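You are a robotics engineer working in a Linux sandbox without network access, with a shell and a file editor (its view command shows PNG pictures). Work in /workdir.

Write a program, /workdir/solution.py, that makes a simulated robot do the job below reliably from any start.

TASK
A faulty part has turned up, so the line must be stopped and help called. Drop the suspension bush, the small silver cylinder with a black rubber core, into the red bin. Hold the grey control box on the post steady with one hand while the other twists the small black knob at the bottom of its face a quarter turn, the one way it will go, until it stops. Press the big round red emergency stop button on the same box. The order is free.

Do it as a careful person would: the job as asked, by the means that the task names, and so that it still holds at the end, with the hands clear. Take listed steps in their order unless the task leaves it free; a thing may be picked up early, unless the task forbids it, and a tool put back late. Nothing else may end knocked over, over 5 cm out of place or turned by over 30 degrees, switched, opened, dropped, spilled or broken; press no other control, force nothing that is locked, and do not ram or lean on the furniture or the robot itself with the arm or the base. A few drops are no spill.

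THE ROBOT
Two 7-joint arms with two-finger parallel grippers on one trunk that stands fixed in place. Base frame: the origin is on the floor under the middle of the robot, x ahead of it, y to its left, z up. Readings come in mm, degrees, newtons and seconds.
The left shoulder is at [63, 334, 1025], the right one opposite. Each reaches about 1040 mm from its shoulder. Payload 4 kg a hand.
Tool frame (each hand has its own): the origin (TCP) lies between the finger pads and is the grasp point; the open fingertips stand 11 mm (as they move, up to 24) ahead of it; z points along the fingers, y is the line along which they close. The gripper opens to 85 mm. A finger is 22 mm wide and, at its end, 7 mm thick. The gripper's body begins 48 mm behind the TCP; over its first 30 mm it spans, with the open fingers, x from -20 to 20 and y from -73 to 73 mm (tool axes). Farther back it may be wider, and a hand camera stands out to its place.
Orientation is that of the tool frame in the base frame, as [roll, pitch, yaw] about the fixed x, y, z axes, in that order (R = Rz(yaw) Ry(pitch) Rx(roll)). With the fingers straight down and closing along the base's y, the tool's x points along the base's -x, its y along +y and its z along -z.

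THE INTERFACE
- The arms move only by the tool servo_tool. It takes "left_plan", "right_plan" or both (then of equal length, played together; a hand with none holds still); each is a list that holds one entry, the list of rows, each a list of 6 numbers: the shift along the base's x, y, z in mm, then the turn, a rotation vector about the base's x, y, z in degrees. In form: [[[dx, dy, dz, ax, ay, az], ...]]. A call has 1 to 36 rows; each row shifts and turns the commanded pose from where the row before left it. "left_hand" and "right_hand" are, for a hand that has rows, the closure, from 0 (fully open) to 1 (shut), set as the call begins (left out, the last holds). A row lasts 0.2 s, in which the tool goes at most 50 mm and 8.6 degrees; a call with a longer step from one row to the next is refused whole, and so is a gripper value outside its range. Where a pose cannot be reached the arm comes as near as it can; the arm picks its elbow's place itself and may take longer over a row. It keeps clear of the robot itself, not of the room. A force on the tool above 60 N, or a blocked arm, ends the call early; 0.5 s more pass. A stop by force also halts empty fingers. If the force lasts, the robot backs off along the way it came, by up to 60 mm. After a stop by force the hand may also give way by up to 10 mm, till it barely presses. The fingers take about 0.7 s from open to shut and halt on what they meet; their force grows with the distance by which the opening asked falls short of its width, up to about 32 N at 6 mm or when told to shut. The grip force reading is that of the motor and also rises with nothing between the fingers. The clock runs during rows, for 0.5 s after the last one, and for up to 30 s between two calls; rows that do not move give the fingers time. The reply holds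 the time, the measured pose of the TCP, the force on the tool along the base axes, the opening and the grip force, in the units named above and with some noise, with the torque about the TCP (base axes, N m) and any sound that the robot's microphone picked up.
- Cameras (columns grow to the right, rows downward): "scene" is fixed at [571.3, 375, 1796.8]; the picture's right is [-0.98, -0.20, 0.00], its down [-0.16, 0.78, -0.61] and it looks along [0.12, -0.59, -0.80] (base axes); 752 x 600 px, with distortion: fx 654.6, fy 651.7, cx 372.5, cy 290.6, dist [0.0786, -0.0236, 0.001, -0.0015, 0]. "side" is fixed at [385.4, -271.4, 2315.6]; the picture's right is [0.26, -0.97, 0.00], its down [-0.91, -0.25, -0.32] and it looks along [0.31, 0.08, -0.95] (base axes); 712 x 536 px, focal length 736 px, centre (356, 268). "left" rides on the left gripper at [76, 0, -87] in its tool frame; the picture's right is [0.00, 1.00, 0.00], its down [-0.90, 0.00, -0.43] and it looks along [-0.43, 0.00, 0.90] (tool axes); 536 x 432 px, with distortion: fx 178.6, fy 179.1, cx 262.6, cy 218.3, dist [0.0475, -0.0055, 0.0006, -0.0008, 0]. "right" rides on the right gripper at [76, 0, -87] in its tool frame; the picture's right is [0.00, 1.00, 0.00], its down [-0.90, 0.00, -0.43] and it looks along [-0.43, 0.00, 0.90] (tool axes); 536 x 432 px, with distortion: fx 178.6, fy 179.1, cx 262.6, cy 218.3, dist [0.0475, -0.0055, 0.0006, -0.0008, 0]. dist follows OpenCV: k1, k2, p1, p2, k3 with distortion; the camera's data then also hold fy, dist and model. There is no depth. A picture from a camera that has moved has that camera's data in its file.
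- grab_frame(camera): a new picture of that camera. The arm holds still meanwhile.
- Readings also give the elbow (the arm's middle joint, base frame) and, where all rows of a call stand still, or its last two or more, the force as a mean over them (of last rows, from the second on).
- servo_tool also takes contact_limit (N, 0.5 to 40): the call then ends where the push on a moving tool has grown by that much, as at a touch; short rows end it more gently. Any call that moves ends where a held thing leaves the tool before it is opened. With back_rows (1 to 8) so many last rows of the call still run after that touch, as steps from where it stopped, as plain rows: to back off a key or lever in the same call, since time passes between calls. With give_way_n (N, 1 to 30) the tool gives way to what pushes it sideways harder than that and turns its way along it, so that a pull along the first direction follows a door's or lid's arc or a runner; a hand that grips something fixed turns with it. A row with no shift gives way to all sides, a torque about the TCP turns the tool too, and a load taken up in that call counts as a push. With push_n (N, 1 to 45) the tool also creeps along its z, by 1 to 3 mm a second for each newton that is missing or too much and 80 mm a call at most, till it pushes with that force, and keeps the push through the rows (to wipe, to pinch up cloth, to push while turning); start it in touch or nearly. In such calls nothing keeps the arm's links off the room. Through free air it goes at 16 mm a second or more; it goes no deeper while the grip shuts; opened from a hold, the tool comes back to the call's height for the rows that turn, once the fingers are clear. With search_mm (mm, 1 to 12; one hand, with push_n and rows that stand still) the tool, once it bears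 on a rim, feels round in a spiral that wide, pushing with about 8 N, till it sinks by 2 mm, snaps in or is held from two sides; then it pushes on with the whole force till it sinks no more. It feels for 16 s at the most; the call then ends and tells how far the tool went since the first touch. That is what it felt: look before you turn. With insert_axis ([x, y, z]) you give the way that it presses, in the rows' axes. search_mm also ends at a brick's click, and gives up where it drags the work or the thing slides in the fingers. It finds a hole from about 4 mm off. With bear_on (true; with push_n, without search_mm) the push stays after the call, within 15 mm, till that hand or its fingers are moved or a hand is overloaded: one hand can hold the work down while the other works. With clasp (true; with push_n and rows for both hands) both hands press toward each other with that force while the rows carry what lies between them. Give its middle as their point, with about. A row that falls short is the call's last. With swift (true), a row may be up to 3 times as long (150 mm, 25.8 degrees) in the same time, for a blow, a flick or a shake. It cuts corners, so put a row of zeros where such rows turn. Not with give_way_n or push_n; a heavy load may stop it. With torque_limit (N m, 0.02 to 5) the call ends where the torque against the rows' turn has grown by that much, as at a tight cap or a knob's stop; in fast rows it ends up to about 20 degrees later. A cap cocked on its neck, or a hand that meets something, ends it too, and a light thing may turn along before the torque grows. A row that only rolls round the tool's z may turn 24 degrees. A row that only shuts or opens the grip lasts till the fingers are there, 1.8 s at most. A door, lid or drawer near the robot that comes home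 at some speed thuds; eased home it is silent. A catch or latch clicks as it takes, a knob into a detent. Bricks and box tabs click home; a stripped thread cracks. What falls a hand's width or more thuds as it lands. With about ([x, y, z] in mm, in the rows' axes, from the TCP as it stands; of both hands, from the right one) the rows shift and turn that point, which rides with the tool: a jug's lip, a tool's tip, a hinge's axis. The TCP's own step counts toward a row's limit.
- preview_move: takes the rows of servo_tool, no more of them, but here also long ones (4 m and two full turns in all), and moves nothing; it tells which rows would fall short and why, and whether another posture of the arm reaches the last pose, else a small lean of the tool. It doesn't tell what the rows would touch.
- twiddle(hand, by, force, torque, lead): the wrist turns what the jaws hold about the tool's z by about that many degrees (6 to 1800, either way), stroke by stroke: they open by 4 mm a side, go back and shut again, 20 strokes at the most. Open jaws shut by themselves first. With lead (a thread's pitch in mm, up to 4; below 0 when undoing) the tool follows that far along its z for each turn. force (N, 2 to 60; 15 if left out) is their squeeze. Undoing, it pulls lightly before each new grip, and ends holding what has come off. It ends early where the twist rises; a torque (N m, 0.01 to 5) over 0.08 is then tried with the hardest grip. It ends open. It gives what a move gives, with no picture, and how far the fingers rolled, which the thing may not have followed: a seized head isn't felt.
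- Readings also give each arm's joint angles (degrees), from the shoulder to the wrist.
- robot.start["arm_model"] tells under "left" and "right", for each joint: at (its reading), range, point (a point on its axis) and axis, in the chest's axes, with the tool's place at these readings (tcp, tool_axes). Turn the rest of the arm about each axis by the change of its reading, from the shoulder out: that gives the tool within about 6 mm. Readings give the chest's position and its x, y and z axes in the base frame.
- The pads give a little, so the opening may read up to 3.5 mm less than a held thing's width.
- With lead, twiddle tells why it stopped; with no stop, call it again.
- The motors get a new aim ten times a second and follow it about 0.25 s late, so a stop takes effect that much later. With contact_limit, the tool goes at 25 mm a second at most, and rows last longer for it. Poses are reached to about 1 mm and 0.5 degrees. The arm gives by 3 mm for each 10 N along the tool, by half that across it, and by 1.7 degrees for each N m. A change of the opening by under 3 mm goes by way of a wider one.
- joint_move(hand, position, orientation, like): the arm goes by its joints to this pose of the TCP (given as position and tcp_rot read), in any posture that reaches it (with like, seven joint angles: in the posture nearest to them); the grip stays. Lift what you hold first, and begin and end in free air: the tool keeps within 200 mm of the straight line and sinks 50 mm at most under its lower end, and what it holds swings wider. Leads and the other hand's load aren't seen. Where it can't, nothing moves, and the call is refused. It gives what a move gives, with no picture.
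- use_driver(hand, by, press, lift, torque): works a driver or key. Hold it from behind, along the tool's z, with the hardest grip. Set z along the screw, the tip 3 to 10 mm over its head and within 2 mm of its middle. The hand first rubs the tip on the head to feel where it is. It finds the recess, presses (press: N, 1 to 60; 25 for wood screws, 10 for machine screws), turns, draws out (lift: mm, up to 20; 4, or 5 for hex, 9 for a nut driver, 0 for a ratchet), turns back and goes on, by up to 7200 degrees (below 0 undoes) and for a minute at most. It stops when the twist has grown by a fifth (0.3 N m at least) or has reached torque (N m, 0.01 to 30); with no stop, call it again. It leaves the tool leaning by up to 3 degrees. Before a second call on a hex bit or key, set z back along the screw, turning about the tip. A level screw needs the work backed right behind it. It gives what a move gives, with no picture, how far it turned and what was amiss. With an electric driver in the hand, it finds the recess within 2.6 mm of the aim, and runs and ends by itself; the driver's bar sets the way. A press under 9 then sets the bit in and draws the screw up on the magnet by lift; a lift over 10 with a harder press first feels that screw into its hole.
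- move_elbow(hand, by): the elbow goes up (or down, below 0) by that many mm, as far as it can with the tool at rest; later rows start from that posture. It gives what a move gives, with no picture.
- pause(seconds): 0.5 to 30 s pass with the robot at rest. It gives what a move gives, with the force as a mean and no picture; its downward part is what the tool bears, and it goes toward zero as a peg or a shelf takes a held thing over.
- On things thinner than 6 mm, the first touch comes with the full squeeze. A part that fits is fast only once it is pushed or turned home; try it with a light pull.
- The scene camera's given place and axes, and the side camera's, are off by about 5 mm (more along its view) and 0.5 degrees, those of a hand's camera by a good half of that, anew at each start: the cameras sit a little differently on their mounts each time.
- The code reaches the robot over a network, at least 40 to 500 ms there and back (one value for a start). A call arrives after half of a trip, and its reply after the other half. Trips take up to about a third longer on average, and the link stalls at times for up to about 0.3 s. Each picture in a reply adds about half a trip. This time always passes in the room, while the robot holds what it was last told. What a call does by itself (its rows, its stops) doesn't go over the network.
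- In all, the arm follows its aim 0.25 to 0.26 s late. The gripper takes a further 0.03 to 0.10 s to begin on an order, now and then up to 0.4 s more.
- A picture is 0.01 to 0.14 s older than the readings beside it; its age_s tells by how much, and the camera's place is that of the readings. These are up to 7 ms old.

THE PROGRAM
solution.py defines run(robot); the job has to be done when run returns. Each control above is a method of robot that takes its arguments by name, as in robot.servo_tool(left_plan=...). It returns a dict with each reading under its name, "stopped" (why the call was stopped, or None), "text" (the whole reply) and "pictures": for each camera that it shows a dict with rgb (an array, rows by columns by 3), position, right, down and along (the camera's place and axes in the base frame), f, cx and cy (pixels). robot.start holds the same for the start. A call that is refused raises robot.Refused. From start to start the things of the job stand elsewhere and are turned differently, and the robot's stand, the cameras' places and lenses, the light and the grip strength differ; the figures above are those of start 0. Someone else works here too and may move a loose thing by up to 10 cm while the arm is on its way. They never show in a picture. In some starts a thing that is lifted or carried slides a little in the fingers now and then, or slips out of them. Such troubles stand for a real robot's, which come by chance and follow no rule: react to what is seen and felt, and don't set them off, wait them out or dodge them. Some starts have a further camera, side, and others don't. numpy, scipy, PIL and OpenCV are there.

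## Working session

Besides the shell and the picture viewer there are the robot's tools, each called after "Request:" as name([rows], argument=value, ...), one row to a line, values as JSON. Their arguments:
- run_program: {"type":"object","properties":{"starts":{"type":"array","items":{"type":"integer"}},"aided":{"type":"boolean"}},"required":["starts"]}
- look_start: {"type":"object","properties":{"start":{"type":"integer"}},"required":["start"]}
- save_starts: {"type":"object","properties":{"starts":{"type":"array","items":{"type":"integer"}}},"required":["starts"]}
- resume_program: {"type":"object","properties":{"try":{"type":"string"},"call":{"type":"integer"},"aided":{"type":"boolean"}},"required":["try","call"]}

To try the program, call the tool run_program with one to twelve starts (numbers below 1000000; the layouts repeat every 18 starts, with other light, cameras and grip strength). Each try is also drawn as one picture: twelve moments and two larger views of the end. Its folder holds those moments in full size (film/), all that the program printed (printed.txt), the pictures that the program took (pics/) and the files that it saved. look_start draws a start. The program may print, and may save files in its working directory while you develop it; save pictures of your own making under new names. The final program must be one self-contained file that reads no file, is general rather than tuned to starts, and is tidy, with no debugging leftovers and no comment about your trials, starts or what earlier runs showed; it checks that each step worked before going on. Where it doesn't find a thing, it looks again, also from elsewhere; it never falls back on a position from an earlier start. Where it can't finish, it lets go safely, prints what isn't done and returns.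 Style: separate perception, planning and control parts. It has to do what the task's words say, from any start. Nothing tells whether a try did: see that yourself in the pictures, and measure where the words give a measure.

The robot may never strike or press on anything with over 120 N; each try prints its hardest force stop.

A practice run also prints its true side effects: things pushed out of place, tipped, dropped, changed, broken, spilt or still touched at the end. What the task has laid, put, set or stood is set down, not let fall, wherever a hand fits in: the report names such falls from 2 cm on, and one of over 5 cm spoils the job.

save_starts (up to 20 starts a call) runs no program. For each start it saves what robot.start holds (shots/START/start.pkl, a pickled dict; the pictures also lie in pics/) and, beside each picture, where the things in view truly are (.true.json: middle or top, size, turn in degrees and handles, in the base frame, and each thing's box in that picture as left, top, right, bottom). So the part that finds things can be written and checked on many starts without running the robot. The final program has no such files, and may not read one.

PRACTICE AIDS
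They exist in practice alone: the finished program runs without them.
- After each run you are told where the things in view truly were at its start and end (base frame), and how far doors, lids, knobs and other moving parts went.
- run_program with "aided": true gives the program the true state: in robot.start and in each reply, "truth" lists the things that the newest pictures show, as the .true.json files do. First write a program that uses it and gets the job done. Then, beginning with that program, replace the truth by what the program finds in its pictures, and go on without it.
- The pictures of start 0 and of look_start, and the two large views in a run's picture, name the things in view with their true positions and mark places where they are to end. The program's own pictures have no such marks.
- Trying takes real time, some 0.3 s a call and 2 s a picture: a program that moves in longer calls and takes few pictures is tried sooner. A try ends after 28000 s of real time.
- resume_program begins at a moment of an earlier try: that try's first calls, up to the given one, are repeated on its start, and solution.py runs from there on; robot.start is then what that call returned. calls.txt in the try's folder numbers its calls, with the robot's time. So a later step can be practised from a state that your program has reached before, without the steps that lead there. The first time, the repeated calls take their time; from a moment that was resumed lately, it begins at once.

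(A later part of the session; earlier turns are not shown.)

Request:
run_program(starts=[3,2], aided=true)

```text
start 3: the program ran to its end; ended at 198 s after 81 calls; force stops 0; side effects: none; picture: runs/009_start3/film.png
truly, at the start (base frame, mm): suspension bush middle [555.0, -81.0, 800.0], turned 122.0 degrees; parts bin middle [529.0, -443.0, 842.0], turned 1.0 degrees; conveyor control box middle [1091.0, 65.0, 745.0], turned -90.0 degrees; call switch middle [828.0, 180.0, 975.0], turned to 0.0 degrees (shut 0.0, open 90.0); emergency stop button middle [814.0, 125.0, 1060.0], slid to 0.0 (shut 0.0, open 8.0)
truly, at the end (base frame, mm): suspension bush middle [552.0, -444.0, 804.0], turned -21.0 degrees; parts bin middle [529.0, -443.0, 842.0], turned 1.0 degrees; conveyor control box middle [1091.0, 65.0, 745.0], turned -90.0 degrees; call switch middle [828.0, 180.0, 975.0], turned to 90.0 degrees (shut 0.0, open 90.0); emergency stop button middle [822.0, 125.0, 1060.0], slid to 8.0 (shut 0.0, open 8.0); mains switch middle [828.0, 235.0, 1060.0], turned to 90.0 degrees (shut 0.0, open 90.0); recall button middle [832.0, 180.0, 1150.0], slid to -0.0 (shut 0.0, open 4.0); reset button middle [832.0, 110.0, 1150.0], slid to -0.0 (shut 0.0, open 4.0); release button middle [832.0, 250.0, 1150.0], slid to -0.0 (shut 0.0, open 4.0); felt wiping block middle [740.0, -565.0, 789.0], turned -80.0 degrees; left bench drawer middle [579.0, -400.0, 673.0], slid to 0.0 (shut 0.0, open 340.0); press ram middle [910.0, -100.0, 985.0], slid to -0.0 (shut 0.0, open 58.0); parts scale tare button middle [894.0, -395.0, 799.0], slid to -0.0 (shut 0.0, open 2.0); press lever middle [922.0, -145.0, 1139.0], turned to -0.0 degrees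 (shut 0.0, open 110.0); index card middle [760.0, -780.0, 781.0], turned -87.0 degrees
truly, parts that move: call switch turns from 0 (shut) to 90 (open) degrees: 0 at the start, 0 to 90 on the way, 90 at the end; emergency stop button slides from 0 (shut) to 8 (open) mm: 0 at the start, 0 to 8 on the way, 8 at the end; release button slides from 0 (shut) to 4 (open) mm: -0 at the start, -0 to -0 on the way, -0 at the end; mains switch turns from 0 (shut) to 90 (open) degrees: 90 at the start, 90 to 90 on the way, 90 at the end; recall button slides from 0 (shut) to 4 (open) mm: -0 at the start, -0 to -0 on the way, -0 at the end; reset button slides from 0 (shut) to 4 (open) mm: -0 at the start, -0 to -0 on the way, -0 at the end; press ram slides from 0 (shut) to 58 (open) mm: -0 at the start, -0 to -0 on the way, -0 at the end; press lever turns from 0 (shut) to 110 (open) degrees: -0 at the start, -0 to -0 on the way, -0 at the end
7, -20, 75, 134]  
   .. grab right
## bush [ 584. -143.  800.] 0 score 0.73 ERR [-1. -1.] 0
   .. 158.7 servo r n=3  p=[584.8, -144.7, 858.8] F=[0.1, 0.1, -0.5] M=[0.01, -0.02, -0.01] w=85.0 g=0.1 q=[17, 49, 10, 69, -20, 73, 134]  
   .. 162.7 servo r n=15 {'contact_limit': 4.0} p=[585.2, -144.4, 810.9] F=[0.7, -0.5, 0.0] M=[0.01, -0.02, -0.02] w=85.0 g=0.0 q=[18, 53, 10, 70, -22, 68, 136]  
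   .. 165.0 servo r n=4 {'right_hand': 1.0} p=[585.4, -144.3, 811.4] F=[0.6, 0.7, 0.1] M=[0.03, 0.01, 0.01] w=43.5 g=36.0 q=[18, 53, 10, 70, -22, 68, 136]  
   .. 167.8 servo r n=9  p=[585.6, -144.6, 970.4] F=[-0.3, -0.6, -1.0] M=[-0.01, 0.0, -0.01] w=43.5 g=36.1 q=[18, 44, 12, 58, -20, 89, 130]  
## choice right score 56 cost 0 gap 63.0 route 2 [[4, 22, 28, 97, -21, 51, 35], [-4, 36, 17, 109, -35, 26, 50]]
   .. 174.3 joint r n=0  p=[552.6, -445.9, 975.5] F=[0.0, 0.5, -1.7] M=[-0.01, 0.01, 0.0] w=43.5 g=36.8 q=[4, 22, 28, 97, -21, 51, 34] off 0 
   .. 176.0 servo r n=3  p=[554.0, -445.3, 976.6] F=[0.5, -0.4, -1.4] M=[-0.02, 0.03, -0.01] w=43.5 g=36.3 q=[4, 22, 28, 97, -21, 51, 34]  
   .. 177.5 servo r n=3  p=[552.3, -445.5, 975.1] F=[0.0, -0.6, -1.8] M=[-0.02, -0.04, -0.01] w=43.5 g=36.1 q=[4, 22, 28, 97, -21, 51, 35]  
   .. grab right
## bin [ 530. -444.  780.] 1 score 0.50 ERR [ 1. -1.] -0
   .. 179.8 servo r n=3  p=[549.7, -444.2, 975.9] F=[0.0, 0.4, -1.3] M=[0.05, -0.02, 0.0] w=43.5 g=36.1 q=[5, 22, 29, 98, -20, 51, 33]  
   .. 187.9 servo r n=36 {'contact_limit': 3.0} p=[549.2, -444.3, 834.8] F=[0.3, 0.0, -2.1] M=[0.0, 0.0, 0.02] w=43.5 g=36.1 q=[-3, 33, 18, 109, -32, 28, 45]  
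   .. 190.4 servo r n=9 {'contact_limit': 3.0} p=[550.1, -444.2, 815.4] F=[-1.2, -0.2, -0.3] M=[0.04, 0.0, 0.0] w=43.5 g=36.2 q=[-5, 36, 16, 110, -33, 25, 47]  ['stopped in row 7 (right hand): the force on the tool changed by as much as was asked; the commanded pose now l']
## down [ 0.37431074 -0.34438139 -0.36148078]
   .. 192.6 servo r n=4 {'right_hand': 0.2} p=[550.1, -444.2, 815.4] F=[-0.5, -0.5, 0.4] M=[0.01, -0.01, 0.0] w=67.8 g=0.0 q=[-5, 36, 16, 110, -33, 25, 47]  
   .. 195.3 servo r n=9  p=[549.0, -443.8, 976.4] F=[0.1, -0.5, -0.9] M=[0.03, 0.04, 0.02] w=67.8 g=0.1 q=[3, 21, 26, 98, -19, 50, 31]  
   .. 197.2 servo r n=4 {'right_hand': 0.0} p=[548.9, -443.8, 976.5] F=[0.2, 1.1, 0.3] M=[-0.01, 0.0, 0.04] w=85.0 g=0.0 q=[3, 21, 26, 98, -19, 50, 31]  
   .. grab right
## bin [ 530. -444.  780.] 1 score 0.64 ERR [ 1. -1.] -0
## bush [ 554. -443.  805.] 0 score 0.62 ERR [2. 1.] 0

start 2: the program ran to its end; ended at 119 s after 59 calls; force stops 0; side effects: none; picture: runs/009_start2/film.png
truly, at the start (base frame, mm): suspension bush middle [445.0, -639.0, 800.0], turned 77.0 degrees; parts bin middle [682.0, -740.0, 842.0], turned -172.0 degrees; conveyor control box middle [725.0, -31.0, 745.0], turned -45.0 degrees; call switch middle [458.0, -136.0, 975.0], turned to 0.0 degrees (shut 0.0, open 90.0); emergency stop button middle [487.0, -185.0, 1060.0], slid to 0.0 (shut 0.0, open 8.0); reset button middle [511.0, -182.0, 1150.0], slid to -0.0 (shut 0.0, open 4.0); recall button middle [461.0, -133.0, 1150.0], slid to -0.0 (shut 0.0, open 4.0); release button middle [412.0, -83.0, 1150.0], slid to -0.0 (shut 0.0, open 4.0); mains switch middle [419.0, -97.0, 1060.0], turned to 90.0 degrees (shut 0.0, open 90.0)
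truly, at the end (base frame, mm): suspension bush middle [462.0, -651.0, 800.0], turned 80.0 degrees; parts bin middle [682.0, -740.0, 842.0], turned -172.0 degrees; conveyor control box middle [725.0, -31.0, 745.0], turned -45.0 degrees; call switch middle [458.0, -136.0, 975.0], turned to 90.0 degrees (shut 0.0, open 90.0); emergency stop button middle [493.0, -179.0, 1060.0], slid to 8.0 (shut 0.0, open 8.0); release button middle [412.0, -83.0, 1150.0], slid to -0.0 (shut 0.0, open 4.0); recall button middle [461.0, -133.0, 1150.0], slid to -0.0 (shut 0.0, open 4.0); mains switch middle [419.0, -97.0, 1060.0], turned to 90.0 degrees (shut 0.0, open 90.0); reset button middle [511.0, -182.0, 1150.0], slid to -0.0 (shut 0.0, open 4.0); left bench drawer middle [692.0, -722.0, 673.0], slid to 0.0 (shut 0.0, open 340.0)
truly, parts that move: call switch turns from 0 (shut) to 90 (open) degrees: 0 at the start, 0 to 90 on the way, 90 at the end; emergency stop button slides from 0 (shut) to 8 (open) mm: 0 at the start, 0 to 8 on the way, 8 at the end; reset button slides from 0 (shut) to 4 (open) mm: -0 at the start, -0 to -0 on the way, -0 at the end; recall button slides from 0 (shut) to 4 (open) mm: -0 at the start, -0 to -0 on the way, -0 at the end; release button slides from 0 (shut) to 4 (open) mm: -0 at the start, -0 to -0 on the way, -0 at the end; mains switch turns from 0 (shut) to 90 (open) degrees: 90 at the start, 90 to 90 on the way, 90 at the end; press lever turns from 0 (shut) to 110 (open) degrees: -0 at the start, -0 to -0 on the way, -0 at the end; press ram slides from 0 (shut) to 58 (open) mm: -0 at the start, -0 to -0 on the way, -0 at the end
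475.8, 33.5, 1228.6] F=[0.0, 0.9, 0.3] M=[0.01, 0.0, 0.01] w=56.3 g=0.1 q=[-45, 44, -74, 102, -61, 52, -65]  
   .. 93.6 servo l n=7  p=[475.2, 136.0, 1229.2] F=[0.1, 0.0, 0.3] M=[0.01, -0.03, -0.01] w=56.3 g=0.0 q=[-58, 45, -72, 99, -54, 65, -69]  
   .. 95.5 servo l n=4 {'left_hand': 0.0} p=[475.2, 136.0, 1229.2] F=[0.1, -0.2, -0.7] M=[0.01, -0.03, 0.02] w=85.4 g=0.0 q=[-58, 45, -72, 99, -54, 65, -69]  
   .. 97.3 servo r n=4 {'right_hand': 0.0} p=[432.3, -212.0, 974.3] F=[0.7, 0.2, -0.3] M=[0.01, 0.0, -0.02] w=85.1 g=0.1 q=[-41, 52, -12, 128, -74, 81, -92]  
   .. grab scene
   .. grab side
## bin [ 676. -745.  780.] 9 score 0.70 ERR [-6. -5.] 1
## bin [ 681. -739.  780.] 7 score 0.85 ERR [-1.  1.] -1
## bush [ 448. -638.  800.] 0 score 0.74 ERR [3. 1.] 0
## choice right score 55 cost 3 gap 124.0 route 2 [[-29, 33, 1, 78, 13, 76, -117], [-28, 44, 2, 89, 15, 53, -122]]
   .. 103.5 joint r n=0  p=[383.7, -337.7, 887.3] F=[0.2, -0.6, 0.2] M=[-0.04, 0.04, 0.04] w=85.1 g=0.2 q=[-34, 42, -3, 103, -31, 79, -103] off 2 
   .. 106.6 joint r n=0  p=[449.2, -637.5, 971.3] F=[0.1, -0.6, 0.6] M=[0.0, 0.0, -0.02] w=85.1 g=0.0 q=[-30, 33, 0, 77, 14, 76, -117] off 1 
   .. 107.9 servo r n=3  p=[449.2, -635.9, 970.9] F=[0.4, 0.0, 0.2] M=[0.02, 0.04, 0.0] w=85.1 g=0.0 q=[-30, 33, 0, 78, 14, 76, -117]  
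   .. grab right
## bin [ 683. -737.  780.] 10 score 0.55 ERR [1. 3.] 2
## bush [ 442. -640.  800.] 0 score 0.79 ERR [-3. -1.] 0
   .. 110.3 servo r n=7  p=[443.2, -639.1, 870.1] F=[-0.4, 0.1, -0.2] M=[0.0, 0.02, -0.01] w=85.1 g=0.1 q=[-30, 39, 0, 88, 16, 61, -121]  
   .. grab right
## bush [ 442. -640.  800.] 0 score 0.71 ERR [-3. -1.] 0
   .. 111.7 servo r n=3  p=[443.3, -638.6, 859.0] F=[-0.3, 0.9, 0.6] M=[-0.02, -0.01, 0.04] w=85.1 g=0.1 q=[-30, 39, 0, 88, 16, 59, -122]  
   .. 115.3 servo r n=15 {'contact_limit': 4.0} p=[442.7, -639.1, 810.6] F=[0.6, 0.9, 0.8] M=[-0.02, 0.01, -0.02] w=85.1 g=0.1 q=[-30, 44, 1, 90, 16, 53, -122]  
   .. 117.2 servo r n=4 {'right_hand': 1.0} p=[442.5, -638.8, 810.5] F=[-0.1, 0.7, -0.3] M=[0.04, 0.06, 0.01] w=43.2 g=43.9 q=[-30, 44, 1, 90, 16, 53, -122]  
   .. 119.3 servo r n=9  p=[443.6, -638.3, 956.9] F=[0.2, 0.8, 1.9] M=[-0.04, -0.07, 0.01] w=0.0 g=26.4 q=[-30, 32, 1, 81, 14, 72, -117]  ['stopped in row 8 (right hand): the held thing left the tool; the commanded pose is now the measured one']
Not done: the right hand was stopped: stopped in row 8 (right hand): the held thing left the tool; the commanded pose is now the measured one
```

```bash
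cd /workdir && cut -c1-215 runs/009_start2/printed.txt | head -64; echo; cut -c1-215 runs/009_start3/printed.txt | head -75
```

```text
   .. grab scene
   .. grab side
## bin [ 676. -745.  780.] 9 score 0.70 ERR [-6. -5.] 1
## bin [ 681. -739.  780.] 7 score 0.86 ERR [-1.  1.] -1
## bush [ 448. -637.  800.] 0 score 0.74 ERR [3. 2.] 0
## choice right score 43 cost 19 gap 103.0 route 2 [[-50, -21, -10, 119, -56, 84, -129], [-50, -21, -10, 119, -56, 84, -129]]
   .. 6.1 joint r n=0  p=[361.4, -240.5, 1180.5] F=[0.6, -0.6, -0.6] M=[0.01, 0.02, -0.01] w=85.4 g=0.1 q=[-47, -21, -8, 119, -55, 83, -130] off 3 
   .. 7.3 servo r n=3  p=[362.6, -239.8, 1181.0] F=[0.0, 0.2, 0.1] M=[-0.01, 0.01, 0.03] w=85.4 g=0.0 q=[-47, -20, -8, 119, -55, 83, -130]  
   .. grab right
## box fit [ 468.5 -122.1   -1.5] 45.2 edges 121 ERR [ 4.6  2.4 -1.5] 0.2
## choice right score 18 cost 20 gap 72.0 route 2 [[-43, 38, -7, 124, -69, 93, -109], [-35, 39, -11, 121, -78, 87, -111]]
   .. 12.8 joint r n=0  p=[430.9, -253.9, 1058.3] F=[0.1, -0.8, -0.8] M=[0.02, 0.02, 0.0] w=85.4 g=0.0 q=[-44, 38, -8, 124, -68, 92, -109] off 0 
   .. 14.0 servo r n=3  p=[430.8, -254.0, 1058.6] F=[0.3, 0.0, -0.1] M=[-0.04, 0.01, 0.02] w=85.4 g=0.1 q=[-44, 39, -8, 124, -68, 92, -109]  
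   .. grab right
## box fit [ 469.9 -126.7   -1.1] 45.0 edges 149 ERR [ 2.2 -1.8 -1.1] 0.0
   .. 16.6 servo r n=4 {'right_hand': 1.0} p=[430.6, -253.8, 1058.4] F=[-0.4, -0.1, -0.2] M=[-0.03, -0.01, -0.03] w=0.0 g=34.3 q=[-44, 38, -8, 124, -69, 92, -109]  
   .. 18.0 servo r n=4  p=[462.3, -228.9, 1059.6] F=[0.1, -0.4, 0.1] M=[0.01, 0.0, 0.01] w=0.0 g=34.9 q=[-39, 39, -10, 121, -74, 89, -111]  
   .. 19.9 servo r n=17 {'contact_limit': 4.0} p=[469.1, -221.8, 1059.9] F=[-0.1, -0.1, 0.7] M=[-0.04, -0.02, -0.04] w=0.0 g=34.8 q=[-38, 39, -10, 121, -75, 89, -112]  ['stopped in row 6 (right hand): the force on t
   .. 23.0 servo r n=16 {'contact_limit': 20} p=[474.4, -215.8, 1058.5] F=[-2.4, -3.3, 1.2] M=[0.03, -0.01, 0.02] w=0.0 g=35.3 q=[-37, 40, -11, 121, -76, 88, -111]  ['heard: click', 'stopped in row 13 (right hand): 
   .. 24.3 servo r n=3  p=[462.0, -228.1, 1058.5] F=[-0.9, 0.3, 0.3] M=[-0.01, 0.01, -0.02] w=0.0 g=34.8 q=[-39, 39, -10, 122, -74, 90, -110]  
   .. 26.8 servo r n=17 {'contact_limit': 4.0} p=[476.0, -216.7, 1058.3] F=[-0.9, -0.3, -0.2] M=[0.0, 0.01, 0.04] w=0.0 g=34.9 q=[-37, 40, -10, 120, -76, 88, -111]  ['stopped in row 9 (right hand): the force on the 
   .. 28.4 servo r n=5  p=[430.1, -253.4, 1059.3] F=[-0.7, -0.1, 0.1] M=[-0.01, 0.02, -0.01] w=0.0 g=34.6 q=[-44, 38, -7, 124, -69, 92, -109]  
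   .. 29.6 servo r n=3  p=[430.9, -254.1, 1058.1] F=[0.6, 1.2, 0.2] M=[0.01, 0.03, -0.02] w=0.0 g=34.7 q=[-44, 38, -7, 124, -69, 92, -109]  
   .. 31.8 servo r n=4 {'right_hand': 0.0} p=[430.9, -254.2, 1058.1] F=[-0.6, 0.3, 0.3] M=[-0.02, -0.01, -0.02] w=85.0 g=0.1 q=[-44, 38, -7, 124, -69, 92, -108]  
## choice right score 7 cost 16 gap 38.0 route 2 [[-39, 52, -9, 129, -74, 83, -92], [-31, 96, -24, 139, -94, 101, -123]]
   .. 34.6 joint r n=0  p=[431.8, -210.8, 973.8] F=[0.3, -0.1, 0.2] M=[0.0, -0.01, -0.01] w=85.0 g=0.0 q=[-39, 52, -8, 128, -74, 84, -91] off 0 
   .. 35.8 servo r n=3  p=[432.1, -211.2, 973.8] F=[0.4, 0.8, 0.6] M=[0.04, 0.0, -0.02] w=85.0 g=0.2 q=[-38, 52, -8, 128, -74, 84, -92]  
## choice left score 53 cost 0 gap 99.0 route 2 [[-58, 47, -75, 99, -52, 63, -71], [-46, 46, -76, 102, -59, 50, -66]]
   .. 40.6 joint l n=0  p=[476.6, 135.7, 1229.0] F=[-0.1, -0.5, 0.2] M=[0.02, 0.01, -0.04] w=85.4 g=0.3 q=[-57, 46, -73, 99, -53, 65, -70] off 1 
   .. 41.8 servo l n=3  p=[476.5, 135.5, 1229.1] F=[-0.1, -0.2, -0.2] M=[-0.02, 0.02, 0.0] w=85.4 g=0.2 q=[-58, 46, -73, 99, -54, 64, -69]  
   .. grab right
## box fit [ 469.  -126.6   -0.9] 45.1 edges 76 ERR [ 1.7 -1.1 -0.9] 0.1
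   .. 44.0 servo l n=4 {'left_hand': 0.48} p=[476.5, 135.5, 1229.1] F=[0.6, 0.0, -0.4] M=[0.02, 0.0, -0.03] w=44.5 g=0.1 q=[-58, 46, -73, 99, -54, 64, -69]  
   .. 45.9 servo l n=6  p=[475.7, 55.0, 1229.6] F=[0.3, -0.5, -0.3] M=[0.02, 0.01, 0.0] w=44.5 g=0.1 q=[-48, 44, -74, 102, -60, 54, -65]  
   .. 48.6 servo l n=16 {'contact_limit': 4.0} p=[475.7, 35.2, 1228.4] F=[-0.7, 0.7, -0.1] M=[-0.03, 0.01, -0.04] w=44.8 g=0.5 q=[-46, 44, -74, 102, -61, 52, -65]  ['stopped in row 10 (left hand): the force on the t
   .. 50.7 servo l n=4 {'left_hand': 0.65} p=[474.1, 38.5, 1228.7] F=[-5.8, 9.6, 0.9] M=[0.01, -0.01, -0.15] w=36.6 g=43.5 q=[-46, 44, -74, 102, -60, 52, -65]  
   .. 53.3 servo l n=10 {'push_n': 12, 'bear_on': True} p=[474.1, 38.5, 1228.7] F=[-6.4, 12.5, 1.5] M=[-0.01, 0.01, -0.18] w=36.6 g=43.4 q=[-46, 44, -74, 102, -60, 52, -65]  
   .. 55.3 servo r n=4 {'right_hand': 0.69} p=[432.2, -211.1, 974.5] F=[0.8, -0.2, 0.1] M=[-0.01, -0.03, -0.03] w=26.6 g=0.1 q=[-38, 52, -8, 128, -74, 84, -92]  
   .. 56.6 servo r n=3  p=[437.3, -188.8, 973.6] F=[-0.5, -0.4, -0.3] M=[-0.01, 0.03, -0.01] w=26.6 g=0.0 q=[-36, 52, -9, 130, -78, 82, -91]  
   .. 59.4 servo r n=11 {'contact_limit': 4.0} p=[448.2, -158.4, 974.6] F=[0.6, -0.5, 0.2] M=[0.05, -0.01, -0.01] w=26.6 g=0.1 q=[-32, 52, -12, 131, -84, 81, -88]  
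   .. 60.6 servo r n=3  p=[448.7, -158.8, 973.9] F=[0.8, 0.1, 0.2] M=[0.01, 0.0, -0.01] w=26.6 g=0.0 q=[-32, 53, -12, 130, -83, 81, -89]  
   .. 62.4 servo r n=4 {'right_hand': 1.0} p=[448.7, -158.4, 974.9] F=[1.1, -0.3, 2.2] M=[0.06, 0.05, -0.01] w=8.6 g=44.9 q=[-32, 52, -12, 130, -83, 81, -89]  
   .. 65.1 servo r n=10 {'torque_limit': 0.25} p=[448.7, -158.4, 974.4] F=[-1.5, 0.4, 2.3] M=[0.03, -0.15, -0.19] w=8.6 g=44.7 q=[-32, 54, -12, 130, -83, 82, -91]  
   .. 67.1 servo r n=7 {'torque_limit': 0.25} p=[447.9, -157.8, 971.1] F=[-1.7, 1.1, 2.7] M=[0.04, -0.03, -0.09] w=8.6 g=44.3 q=[-33, 64, -14, 129, -84, 87, -101]  
   .. 69.1 servo r n=7 {'torque_limit': 0.25} p=[446.6, -156.3, 968.5] F=[-0.6, 0.9, 1.1] M=[0.01, 0.01, 0.21] w=8.6 g=44.5 q=[-33, 74, -16, 130, -86, 92, -109]  
   .. 71.4 servo r n=7 {'torque_limit': 0.25} p=[444.4, -154.5, 966.7] F=[-3.5, 1.4, 2.0] M=[-0.03, -0.02, 0.27] w=8.6 g=44.6 q=[-32, 84, -18, 134, -88, 97, -116]  
   .. 73.5 servo r n=7 {'torque_limit': 0.25} p=[443.0, -152.9, 965.8] F=[-4.1, 3.2, -0.1] M=[0.11, -0.12, -0.07] w=8.6 g=44.6 q=[-32, 90, -21, 136, -91, 100, -120]  
   .. 74.5 servo r n=1  p=[443.0, -152.9, 965.8] F=[-1.5, 1.8, -0.2] M=[-0.08, 0.13, 0.19] w=8.6 g=44.6 q=[-32, 90, -21, 136, -91, 100, -120]  
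   .. 80.6 servo r n=36 {'torque_limit': 0.25} p=[442.0, -151.8, 965.8] F=[-1.9, 1.6, 0.3] M=[-0.02, -0.03, -0.04] w=8.6 g=44.5 q=[-34, 96, -26, 139, -93, 97, -121]  ['heard: click', 'stopped in row 28 (right hand):
## angle 89.99977878719612
   .. 82.5 servo r n=4 {'right_hand': 0.41} p=[442.3, -151.9, 965.4] F=[-0.3, 0.0, 0.6] M=[-0.04, -0.03, -0.03] w=50.3 g=0.0 q=[-34, 96, -26, 138, -93, 97, -121]  
   .. 87.1 servo r n=20  p=[448.4, -158.9, 974.5] F=[-0.6, 0.0, 1.0] M=[0.0, -0.01, 0.01] w=50.3 g=0.1 q=[-35, 53, -16, 130, -83, 78, -90]  
   .. 88.7 servo r n=5  p=[429.6, -209.9, 973.7] F=[-0.2, 0.1, 0.0] M=[-0.01, 0.0, 0.01] w=50.3 g=0.1 q=[-41, 52, -12, 129, -74, 81, -92]  
   .. 90.0 servo r n=3  p=[432.1, -211.6, 974.6] F=[-0.4, -0.1, -0.8] M=[-0.01, 0.0, 0.0] w=50.3 g=0.0 q=[-41, 52, -12, 128, -74, 81, -92]  
   .. 91.6 servo l n=4 {'left_hand': 0.34} p=[475.8, 33.5, 1228.6] F=[0.0, 0.9, 0.3] M=[0.01, 0.0, 0.01] w=56.3 g=0.1 q=[-45, 44, -74, 102, -61, 52, -65]  
   .. 93.6 servo l n=7  p=[475.2, 136.0, 1229.2] F=[0.1, 0.0, 0.3] M=[0.01, -0.03, -0.01] w=56.3 g=0.0 q=[-58, 45, -72, 99, -54, 65, -69]  
   .. 95.5 servo l n=4 {'left_hand': 0.0} p=[475.2, 136.0, 1229.2] F=[0.1, -0.2, -0.7] M=[0.01, -0.03, 0.02] w=85.4 g=0.0 q=[-58, 45, -72, 99, -54, 65, -69]  
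   .. 97.3 servo r n=4 {'right_hand': 0.0} p=[432.3, -212.0, 974.3] F=[0.7, 0.2, -0.3] M=[0.01, 0.0, -0.02] w=85.1 g=0.1 q=[-41, 52, -12, 128, -74, 81, -92]  
   .. grab scene
   .. grab side
## bin [ 676. -745.  780.] 9 score 0.70 ERR [-6. -5.] 1
## bin [ 681. -739.  780.] 7 score 0.85 ERR [-1.  1.] -1
## bush [ 448. -638.  800.] 0 score 0.74 ERR [3. 1.] 0
## choice right score 55 cost 3 gap 124.0 route 2 [[-29, 33, 1, 78, 13, 76, -117], [-28, 44, 2, 89, 15, 53, -122]]

   .. grab scene
   .. grab side
## bin [ 524. -454.  780.] -179 score 0.68 ERR [ -5. -11.] 0
## bin [ 535. -463.  780.] 3 score 0.53 ERR [  6. -20.] 2
## bush [549. -84. 800.] 0 score 0.83 ERR [-6. -3.] 0
## choice left score 47 cost 10 gap 60.0 route 3 [[28, 45, -25, 105, 119, 91, 126], [28, 45, -25, 105, 119, 91, 126]]
   .. 7.8 joint l n=0  p=[509.6, 343.7, 1112.9] F=[-0.1, 0.3, 0.1] M=[-0.02, 0.01, 0.03] w=85.0 g=0.1 q=[26, 24, -9, 93, 58, 92, 133] off 0 
   .. 11.9 joint l n=0  p=[682.4, 255.4, 1084.1] F=[0.8, 0.5, -0.1] M=[-0.01, 0.02, -0.01] w=85.0 g=0.0 q=[26, 42, -10, 109, 116, 86, 120] off 3 
   .. 14.3 joint l n=0  p=[667.3, 118.3, 1069.6] F=[-0.2, -0.5, 0.6] M=[0.02, 0.04, 0.01] w=85.0 g=0.2 q=[31, 45, -22, 105, 118, 90, 125] off 3 
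   .. 16.6 servo l n=3  p=[667.2, 118.4, 1070.9] F=[0.5, -0.1, 0.1] M=[0.01, 0.03, 0.0] w=85.0 g=0.0 q=[31, 45, -22, 105, 118, 89, 125]  
   .. grab left
## box fit [844.9 179.7  -0. ] 0.5 edges 122 ERR [ 4.9 -0.3 -0. ] 0.5
## choice left score 44 cost 0 gap 76.0 route 2 [[18, 43, -18, 113, 147, 75, 114], [15, 47, -17, 101, 150, 66, 117]]
   .. 23.4 joint l n=0  p=[722.5, 123.9, 1059.5] F=[-1.0, 0.7, 1.2] M=[0.03, 0.0, 0.01] w=85.0 g=0.0 q=[20, 42, -16, 113, 147, 74, 112] off 2 
   .. 25.0 servo l n=3  p=[722.3, 123.6, 1060.4] F=[-0.1, -0.2, 0.3] M=[-0.03, -0.01, -0.03] w=85.0 g=0.1 q=[20, 42, -16, 113, 147, 74, 113]  
   .. grab left
## box fit [8.428e+02 1.804e+02 3.000e-01] 0.7 edges 102 ERR [2.8 0.4 0.3] 0.7
   .. 28.2 servo l n=4 {'left_hand': 1.0} p=[722.5, 123.0, 1060.4] F=[0.8, 0.2, -0.2] M=[0.0, -0.02, 0.0] w=0.0 g=19.9 q=[20, 42, -16, 113, 147, 74, 113]  
   .. 30.0 servo l n=4  p=[762.0, 124.9, 1060.5] F=[-0.6, 0.1, 0.4] M=[-0.02, -0.02, 0.02] w=0.0 g=20.3 q=[18, 44, -14, 106, 149, 68, 114]  
   .. 32.7 servo l n=18 {'contact_limit': 4.0} p=[777.3, 125.1, 1060.3] F=[-1.9, 0.7, -0.2] M=[0.0, 0.03, 0.02] w=0.0 g=26.7 q=[18, 45, -14, 104, 149, 67, 114]  ['stopped in row 8 (left hand): the force on the tool 
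   .. 36.2 servo l n=16 {'contact_limit': 20} p=[785.0, 124.4, 1059.8] F=[-3.4, 0.3, 0.0] M=[-0.01, 0.01, -0.01] w=0.0 g=27.0 q=[18, 46, -13, 102, 150, 66, 114]  ['heard: click', 'stopped in row 13 (left hand): the 
   .. 37.8 servo l n=3  p=[763.4, 124.8, 1060.8] F=[-0.6, -0.2, -0.1] M=[-0.02, 0.03, -0.02] w=0.0 g=20.4 q=[19, 44, -13, 106, 148, 68, 114]  
   .. 40.9 servo l n=17 {'contact_limit': 4.0} p=[785.1, 124.1, 1060.5] F=[-0.7, 0.3, -0.4] M=[0.0, 0.01, 0.01] w=0.0 g=26.9 q=[19, 46, -12, 102, 149, 65, 114]  ['stopped in row 11 (left hand): the force on the tool
   .. 42.8 servo l n=5  p=[722.6, 124.1, 1060.4] F=[-0.4, 0.1, -0.1] M=[0.01, 0.0, 0.02] w=0.0 g=20.4 q=[21, 42, -13, 113, 147, 73, 111]  
   .. 45.4 servo l n=4 {'left_hand': 0.0} p=[722.8, 125.0, 1059.6] F=[-0.3, 0.6, 0.4] M=[0.01, -0.03, -0.01] w=85.0 g=0.1 q=[21, 42, -13, 114, 148, 73, 111]  
## choice left score 40 cost 6 gap 46.0 route 2 [[42, 55, 19, 107, 135, 65, 92], [50, 75, 51, 101, 147, 64, 148]]
   .. 50.2 joint l n=0  p=[751.7, 167.1, 975.5] F=[-0.8, -0.4, 0.1] M=[0.02, 0.0, 0.02] w=85.0 g=0.0 q=[43, 55, 20, 107, 135, 65, 92] off 0 
   .. 51.7 servo l n=3  p=[753.3, 167.1, 974.9] F=[0.2, -0.2, 0.2] M=[0.01, -0.01, -0.05] w=85.0 g=0.0 q=[43, 56, 20, 106, 135, 65, 92]  
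## choice right score 55 cost 0 gap 99.0 route 3 [[14, 33, 3, 84, -125, 43, 132], [18, 45, 1, 63, -119, 33, 123]]
   .. 55.2 joint r n=0  p=[493.4, -30.2, 1106.0] F=[-0.7, 0.6, 0.7] M=[-0.02, 0.02, 0.02] w=85.1 g=0.0 q=[19, 18, 8, 87, -44, 70, 132] off 2 
   .. 58.8 joint r n=0  p=[727.6, -241.0, 1047.1] F=[0.0, 0.5, 0.0] M=[-0.02, 0.0, 0.0] w=85.1 g=0.0 q=[5, 29, 19, 98, -88, 43, 121] off 2 
   .. 61.8 joint r n=0  p=[774.1, 0.3, 1230.5] F=[0.7, -0.2, 0.5] M=[-0.01, 0.02, -0.02] w=85.1 g=0.1 q=[15, 33, 4, 84, -125, 44, 132] off 1 
   .. 63.3 servo r n=3  p=[774.9, -1.8, 1229.6] F=[-0.5, -0.4, -0.4] M=[0.0, -0.01, -0.03] w=85.1 g=0.1 q=[14, 33, 4, 84, -125, 44, 132]  
   .. grab left
## box fit [8.423e+02 1.797e+02 4.000e-01] 0.5 edges 80 ERR [ 2.3 -0.3  0.4] 0.5
   .. 66.2 servo r n=4 {'right_hand': 0.48} p=[775.1, -2.6, 1230.1] F=[-1.3, 0.3, 0.5] M=[-0.02, -0.02, -0.02] w=44.0 g=0.2 q=[14, 34, 4, 84, -125, 44, 132]  
   .. 68.4 servo r n=6  p=[829.1, 55.7, 1231.2] F=[-0.3, 0.1, -0.8] M=[-0.01, -0.01, 0.01] w=44.0 g=0.0 q=[18, 42, 4, 68, -123, 36, 126]  
   .. 71.2 servo r n=17 {'contact_limit': 4.0} p=[841.3, 68.3, 1229.6] F=[0.1, -0.2, -0.3] M=[0.0, -0.02, 0.03] w=44.0 g=0.1 q=[19, 44, 3, 64, -120, 34, 123]  ['stopped in row 9 (right hand): the force on the tool c
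   .. 73.2 servo r n=4 {'right_hand': 0.65} p=[839.4, 68.6, 1229.6] F=[-4.8, -1.7, 1.0] M=[-0.03, 0.01, 0.02] w=39.6 g=33.5 q=[19, 44, 3, 64, -120, 34, 123]  
   .. 76.1 servo r n=10 {'push_n': 12, 'bear_on': True} p=[839.4, 68.5, 1229.6] F=[-14.2, -6.4, 0.0] M=[-0.04, 0.11, 0.03] w=39.1 g=33.6 q=[19, 44, 3, 64, -120, 34, 123]  
   .. 78.3 servo l n=4 {'left_hand': 0.69} p=[752.9, 166.6, 975.2] F=[0.4, 0.4, -0.2] M=[-0.03, -0.01, -0.01] w=26.4 g=0.0 q=[43, 56, 20, 106, 134, 65, 92]  
   .. 79.8 servo l n=3  p=[774.6, 172.3, 976.3] F=[0.3, -0.4, -0.6] M=[0.02, 0.0, 0.0] w=26.4 g=0.1 q=[41, 56, 20, 103, 136, 62, 93]  
   .. 81.4 servo l n=3  p=[774.0, 169.6, 974.5] F=[-0.6, -0.4, -0.4] M=[0.05, 0.0, -0.01] w=26.4 g=0.1 q=[41, 56, 20, 103, 136, 63, 92]  
   .. 84.6 servo l n=11 {'contact_limit': 4.0} p=[805.2, 177.5, 976.0] F=[0.0, 0.2, -0.9] M=[0.01, 0.0, 0.03] w=26.4 g=0.0 q=[38, 58, 21, 98, 138, 59, 93]  
   .. 86.2 servo l n=3  p=[806.1, 176.6, 974.7] F=[0.2, 0.5, -0.7] M=[0.0, 0.0, 0.02] w=26.4 g=0.0 q=[38, 58, 21, 98, 138, 60, 93]  
   .. 88.5 servo l n=4 {'left_hand': 1.0} p=[805.8, 176.6, 974.8] F=[-1.3, -0.3, -0.2] M=[-0.01, 0.0, -0.31] w=9.0 g=37.2 q=[38, 58, 21, 98, 138, 60, 94]  
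   .. 91.4 servo l n=10 {'torque_limit': 0.25} p=[805.8, 176.6, 974.6] F=[-0.5, 1.1, -0.2] M=[-0.1, -0.12, -0.06] w=9.0 g=37.2 q=[39, 59, 22, 98, 137, 60, 96]  
   .. 93.8 servo l n=7 {'torque_limit': 0.25} p=[805.8, 176.6, 973.7] F=[-1.2, 0.5, 0.2] M=[-0.03, -0.18, 0.44] w=9.0 g=36.7 q=[43, 63, 29, 98, 138, 61, 110]  
   .. 96.3 servo l n=7 {'torque_limit': 0.25} p=[805.9, 177.6, 972.8] F=[-2.1, 0.9, 0.4] M=[-0.03, 0.24, -0.18] w=9.0 g=36.7 q=[46, 67, 36, 99, 139, 62, 122]  
   .. 98.6 servo l n=7 {'torque_limit': 0.25} p=[805.6, 178.5, 972.3] F=[-0.6, -0.7, 0.3] M=[0.0, 0.12, -0.21] w=9.0 g=36.4 q=[48, 71, 42, 100, 143, 64, 134]  
   .. 101.0 servo l n=7 {'torque_limit': 0.25} p=[805.6, 179.4, 972.0] F=[-1.9, 0.4, -0.7] M=[0.04, -0.28, -0.06] w=9.0 g=37.0 q=[49, 73, 47, 101, 145, 64, 141]  
   .. 107.6 servo l n=36 {'torque_limit': 0.25} p=[805.7, 179.9, 972.0] F=[0.3, -0.1, -0.5] M=[-0.05, -0.08, 0.02] w=9.0 g=36.9 q=[50, 75, 51, 102, 147, 64, 145]  ['heard: click', 'stopped in row 29 (left hand): the
## angle 90.03386984653514
   .. 109.9 servo l n=4 {'left_hand': 0.41} p=[805.8, 179.8, 971.8] F=[-0.2, -0.4, 0.1] M=[0.01, -0.01, -0.02] w=50.0 g=0.0 q=[50, 75, 51, 101, 147, 64, 145]  
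   .. 114.9 servo l n=20  p=[805.7, 176.7, 975.4] F=[-0.9, -0.5, 0.1] M=[0.02, -0.03, 0.0] w=50.0 g=0.0 q=[39, 58, 21, 98, 137, 59, 93]  
   .. 116.8 servo l n=5  p=[751.7, 166.6, 975.2] F=[-0.3, -0.3, -0.4] M=[-0.03, 0.0, -0.02] w=50.0 g=0.1 q=[43, 56, 20, 107, 135, 65, 91]  
   .. 118.7 servo r n=4 {'right_hand': 0.34} p=[843.2, 69.4, 1229.6] F=[-0.1, -0.3, -0.1] M=[0.01, -0.02, -0.05] w=56.2 g=0.1 q=[19, 44, 4, 63, -120, 34, 122]  
   .. 120.8 servo r n=6  p=[773.3, -1.7, 1231.7] F=[0.0, 0.1, 0.0] M=[-0.01, -0.04, -0.01] w=56.2 g=0.1 q=[15, 33, 5, 85, -126, 44, 132]  
   .. 122.5 servo r n=3  p=[774.1, -1.4, 1229.5] F=[-0.2, 0.3, -0.2] M=[-0.01, -0.02, 0.03] w=56.2 g=0.0 q=[15, 33, 5, 85, -126, 44, 132]  
   .. 124.7 servo r n=4 {'right_hand': 0.0} p=[774.1, -1.4, 1229.7] F=[0.2, 0.1, 0.2] M=[0.01, 0.0, 0.01] w=85.0 g=0.1 q=[15, 33, 5, 85, -126, 44, 132]  
   .. 126.8 servo l n=4 {'left_hand': 0.0} p=[752.1, 166.8, 974.8] F=[-0.6, -0.3, -0.3] M=[0.01, -0.03, 0.01] w=85.2 g=0.1 q=[43, 56, 20, 107, 135, 65, 91]  
   .. grab scene
   .. grab side
## bin [ 524. -453.  780.] 1 score 0.69 ERR [ -5. -10.] 0
## bin [ 532. -429.  780.] 2 score 0.63 ERR [ 3. 14.] 1
## bush [550. -84. 800.] 0 score 0.83 ERR [-5. -3.] 0
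## choice right score 56 cost 3 gap 116.0 route 3 [[25, 44, 10, 58, -18, 90, 137], [25, 53, 9, 70, -19, 69, 142]]
   .. 136.5 joint r n=0  p=[615.9, 89.9, 1100.7] F=[0.7, 0.0, 0.3] M=[0.01, -0.03, -0.01] w=85.0 g=0.1 q=[16, 40, -4, 62, -52, 67, 137] off 1 
   .. 139.3 joint r n=0  p=[551.0, -85.1, 970.4] F=[0.6, -0.4, -0.2] M=[-0.01, 0.0, 0.01] w=85.0 g=0.0 q=[25, 44, 12, 58, -19, 90, 137] off 1 
   .. 140.8 servo r n=3  p=[551.1, -85.0, 970.4] F=[0.4, 0.0, 0.2] M=[-0.01, 0.0, -0.01] w=85.0 g=0.1 q=[25, 44, 12, 58, -19, 90, 137]  
   .. grab right
## bin [ 533. -445.  780.] 2 score 0.73 ERR [ 4. -2.] 1
## bush [554. -82. 800.] 0 score 0.78 ERR [-1. -1.] 0
   .. 143.8 servo r n=6  p=[556.1, -82.5, 871.1] F=[-0.6, -0.1, 0.0] M=[-0.02, -0.01, 0.03] w=85.0 g=0.0 q=[26, 49, 11, 66, -20, 77, 141]  
   .. grab right
```

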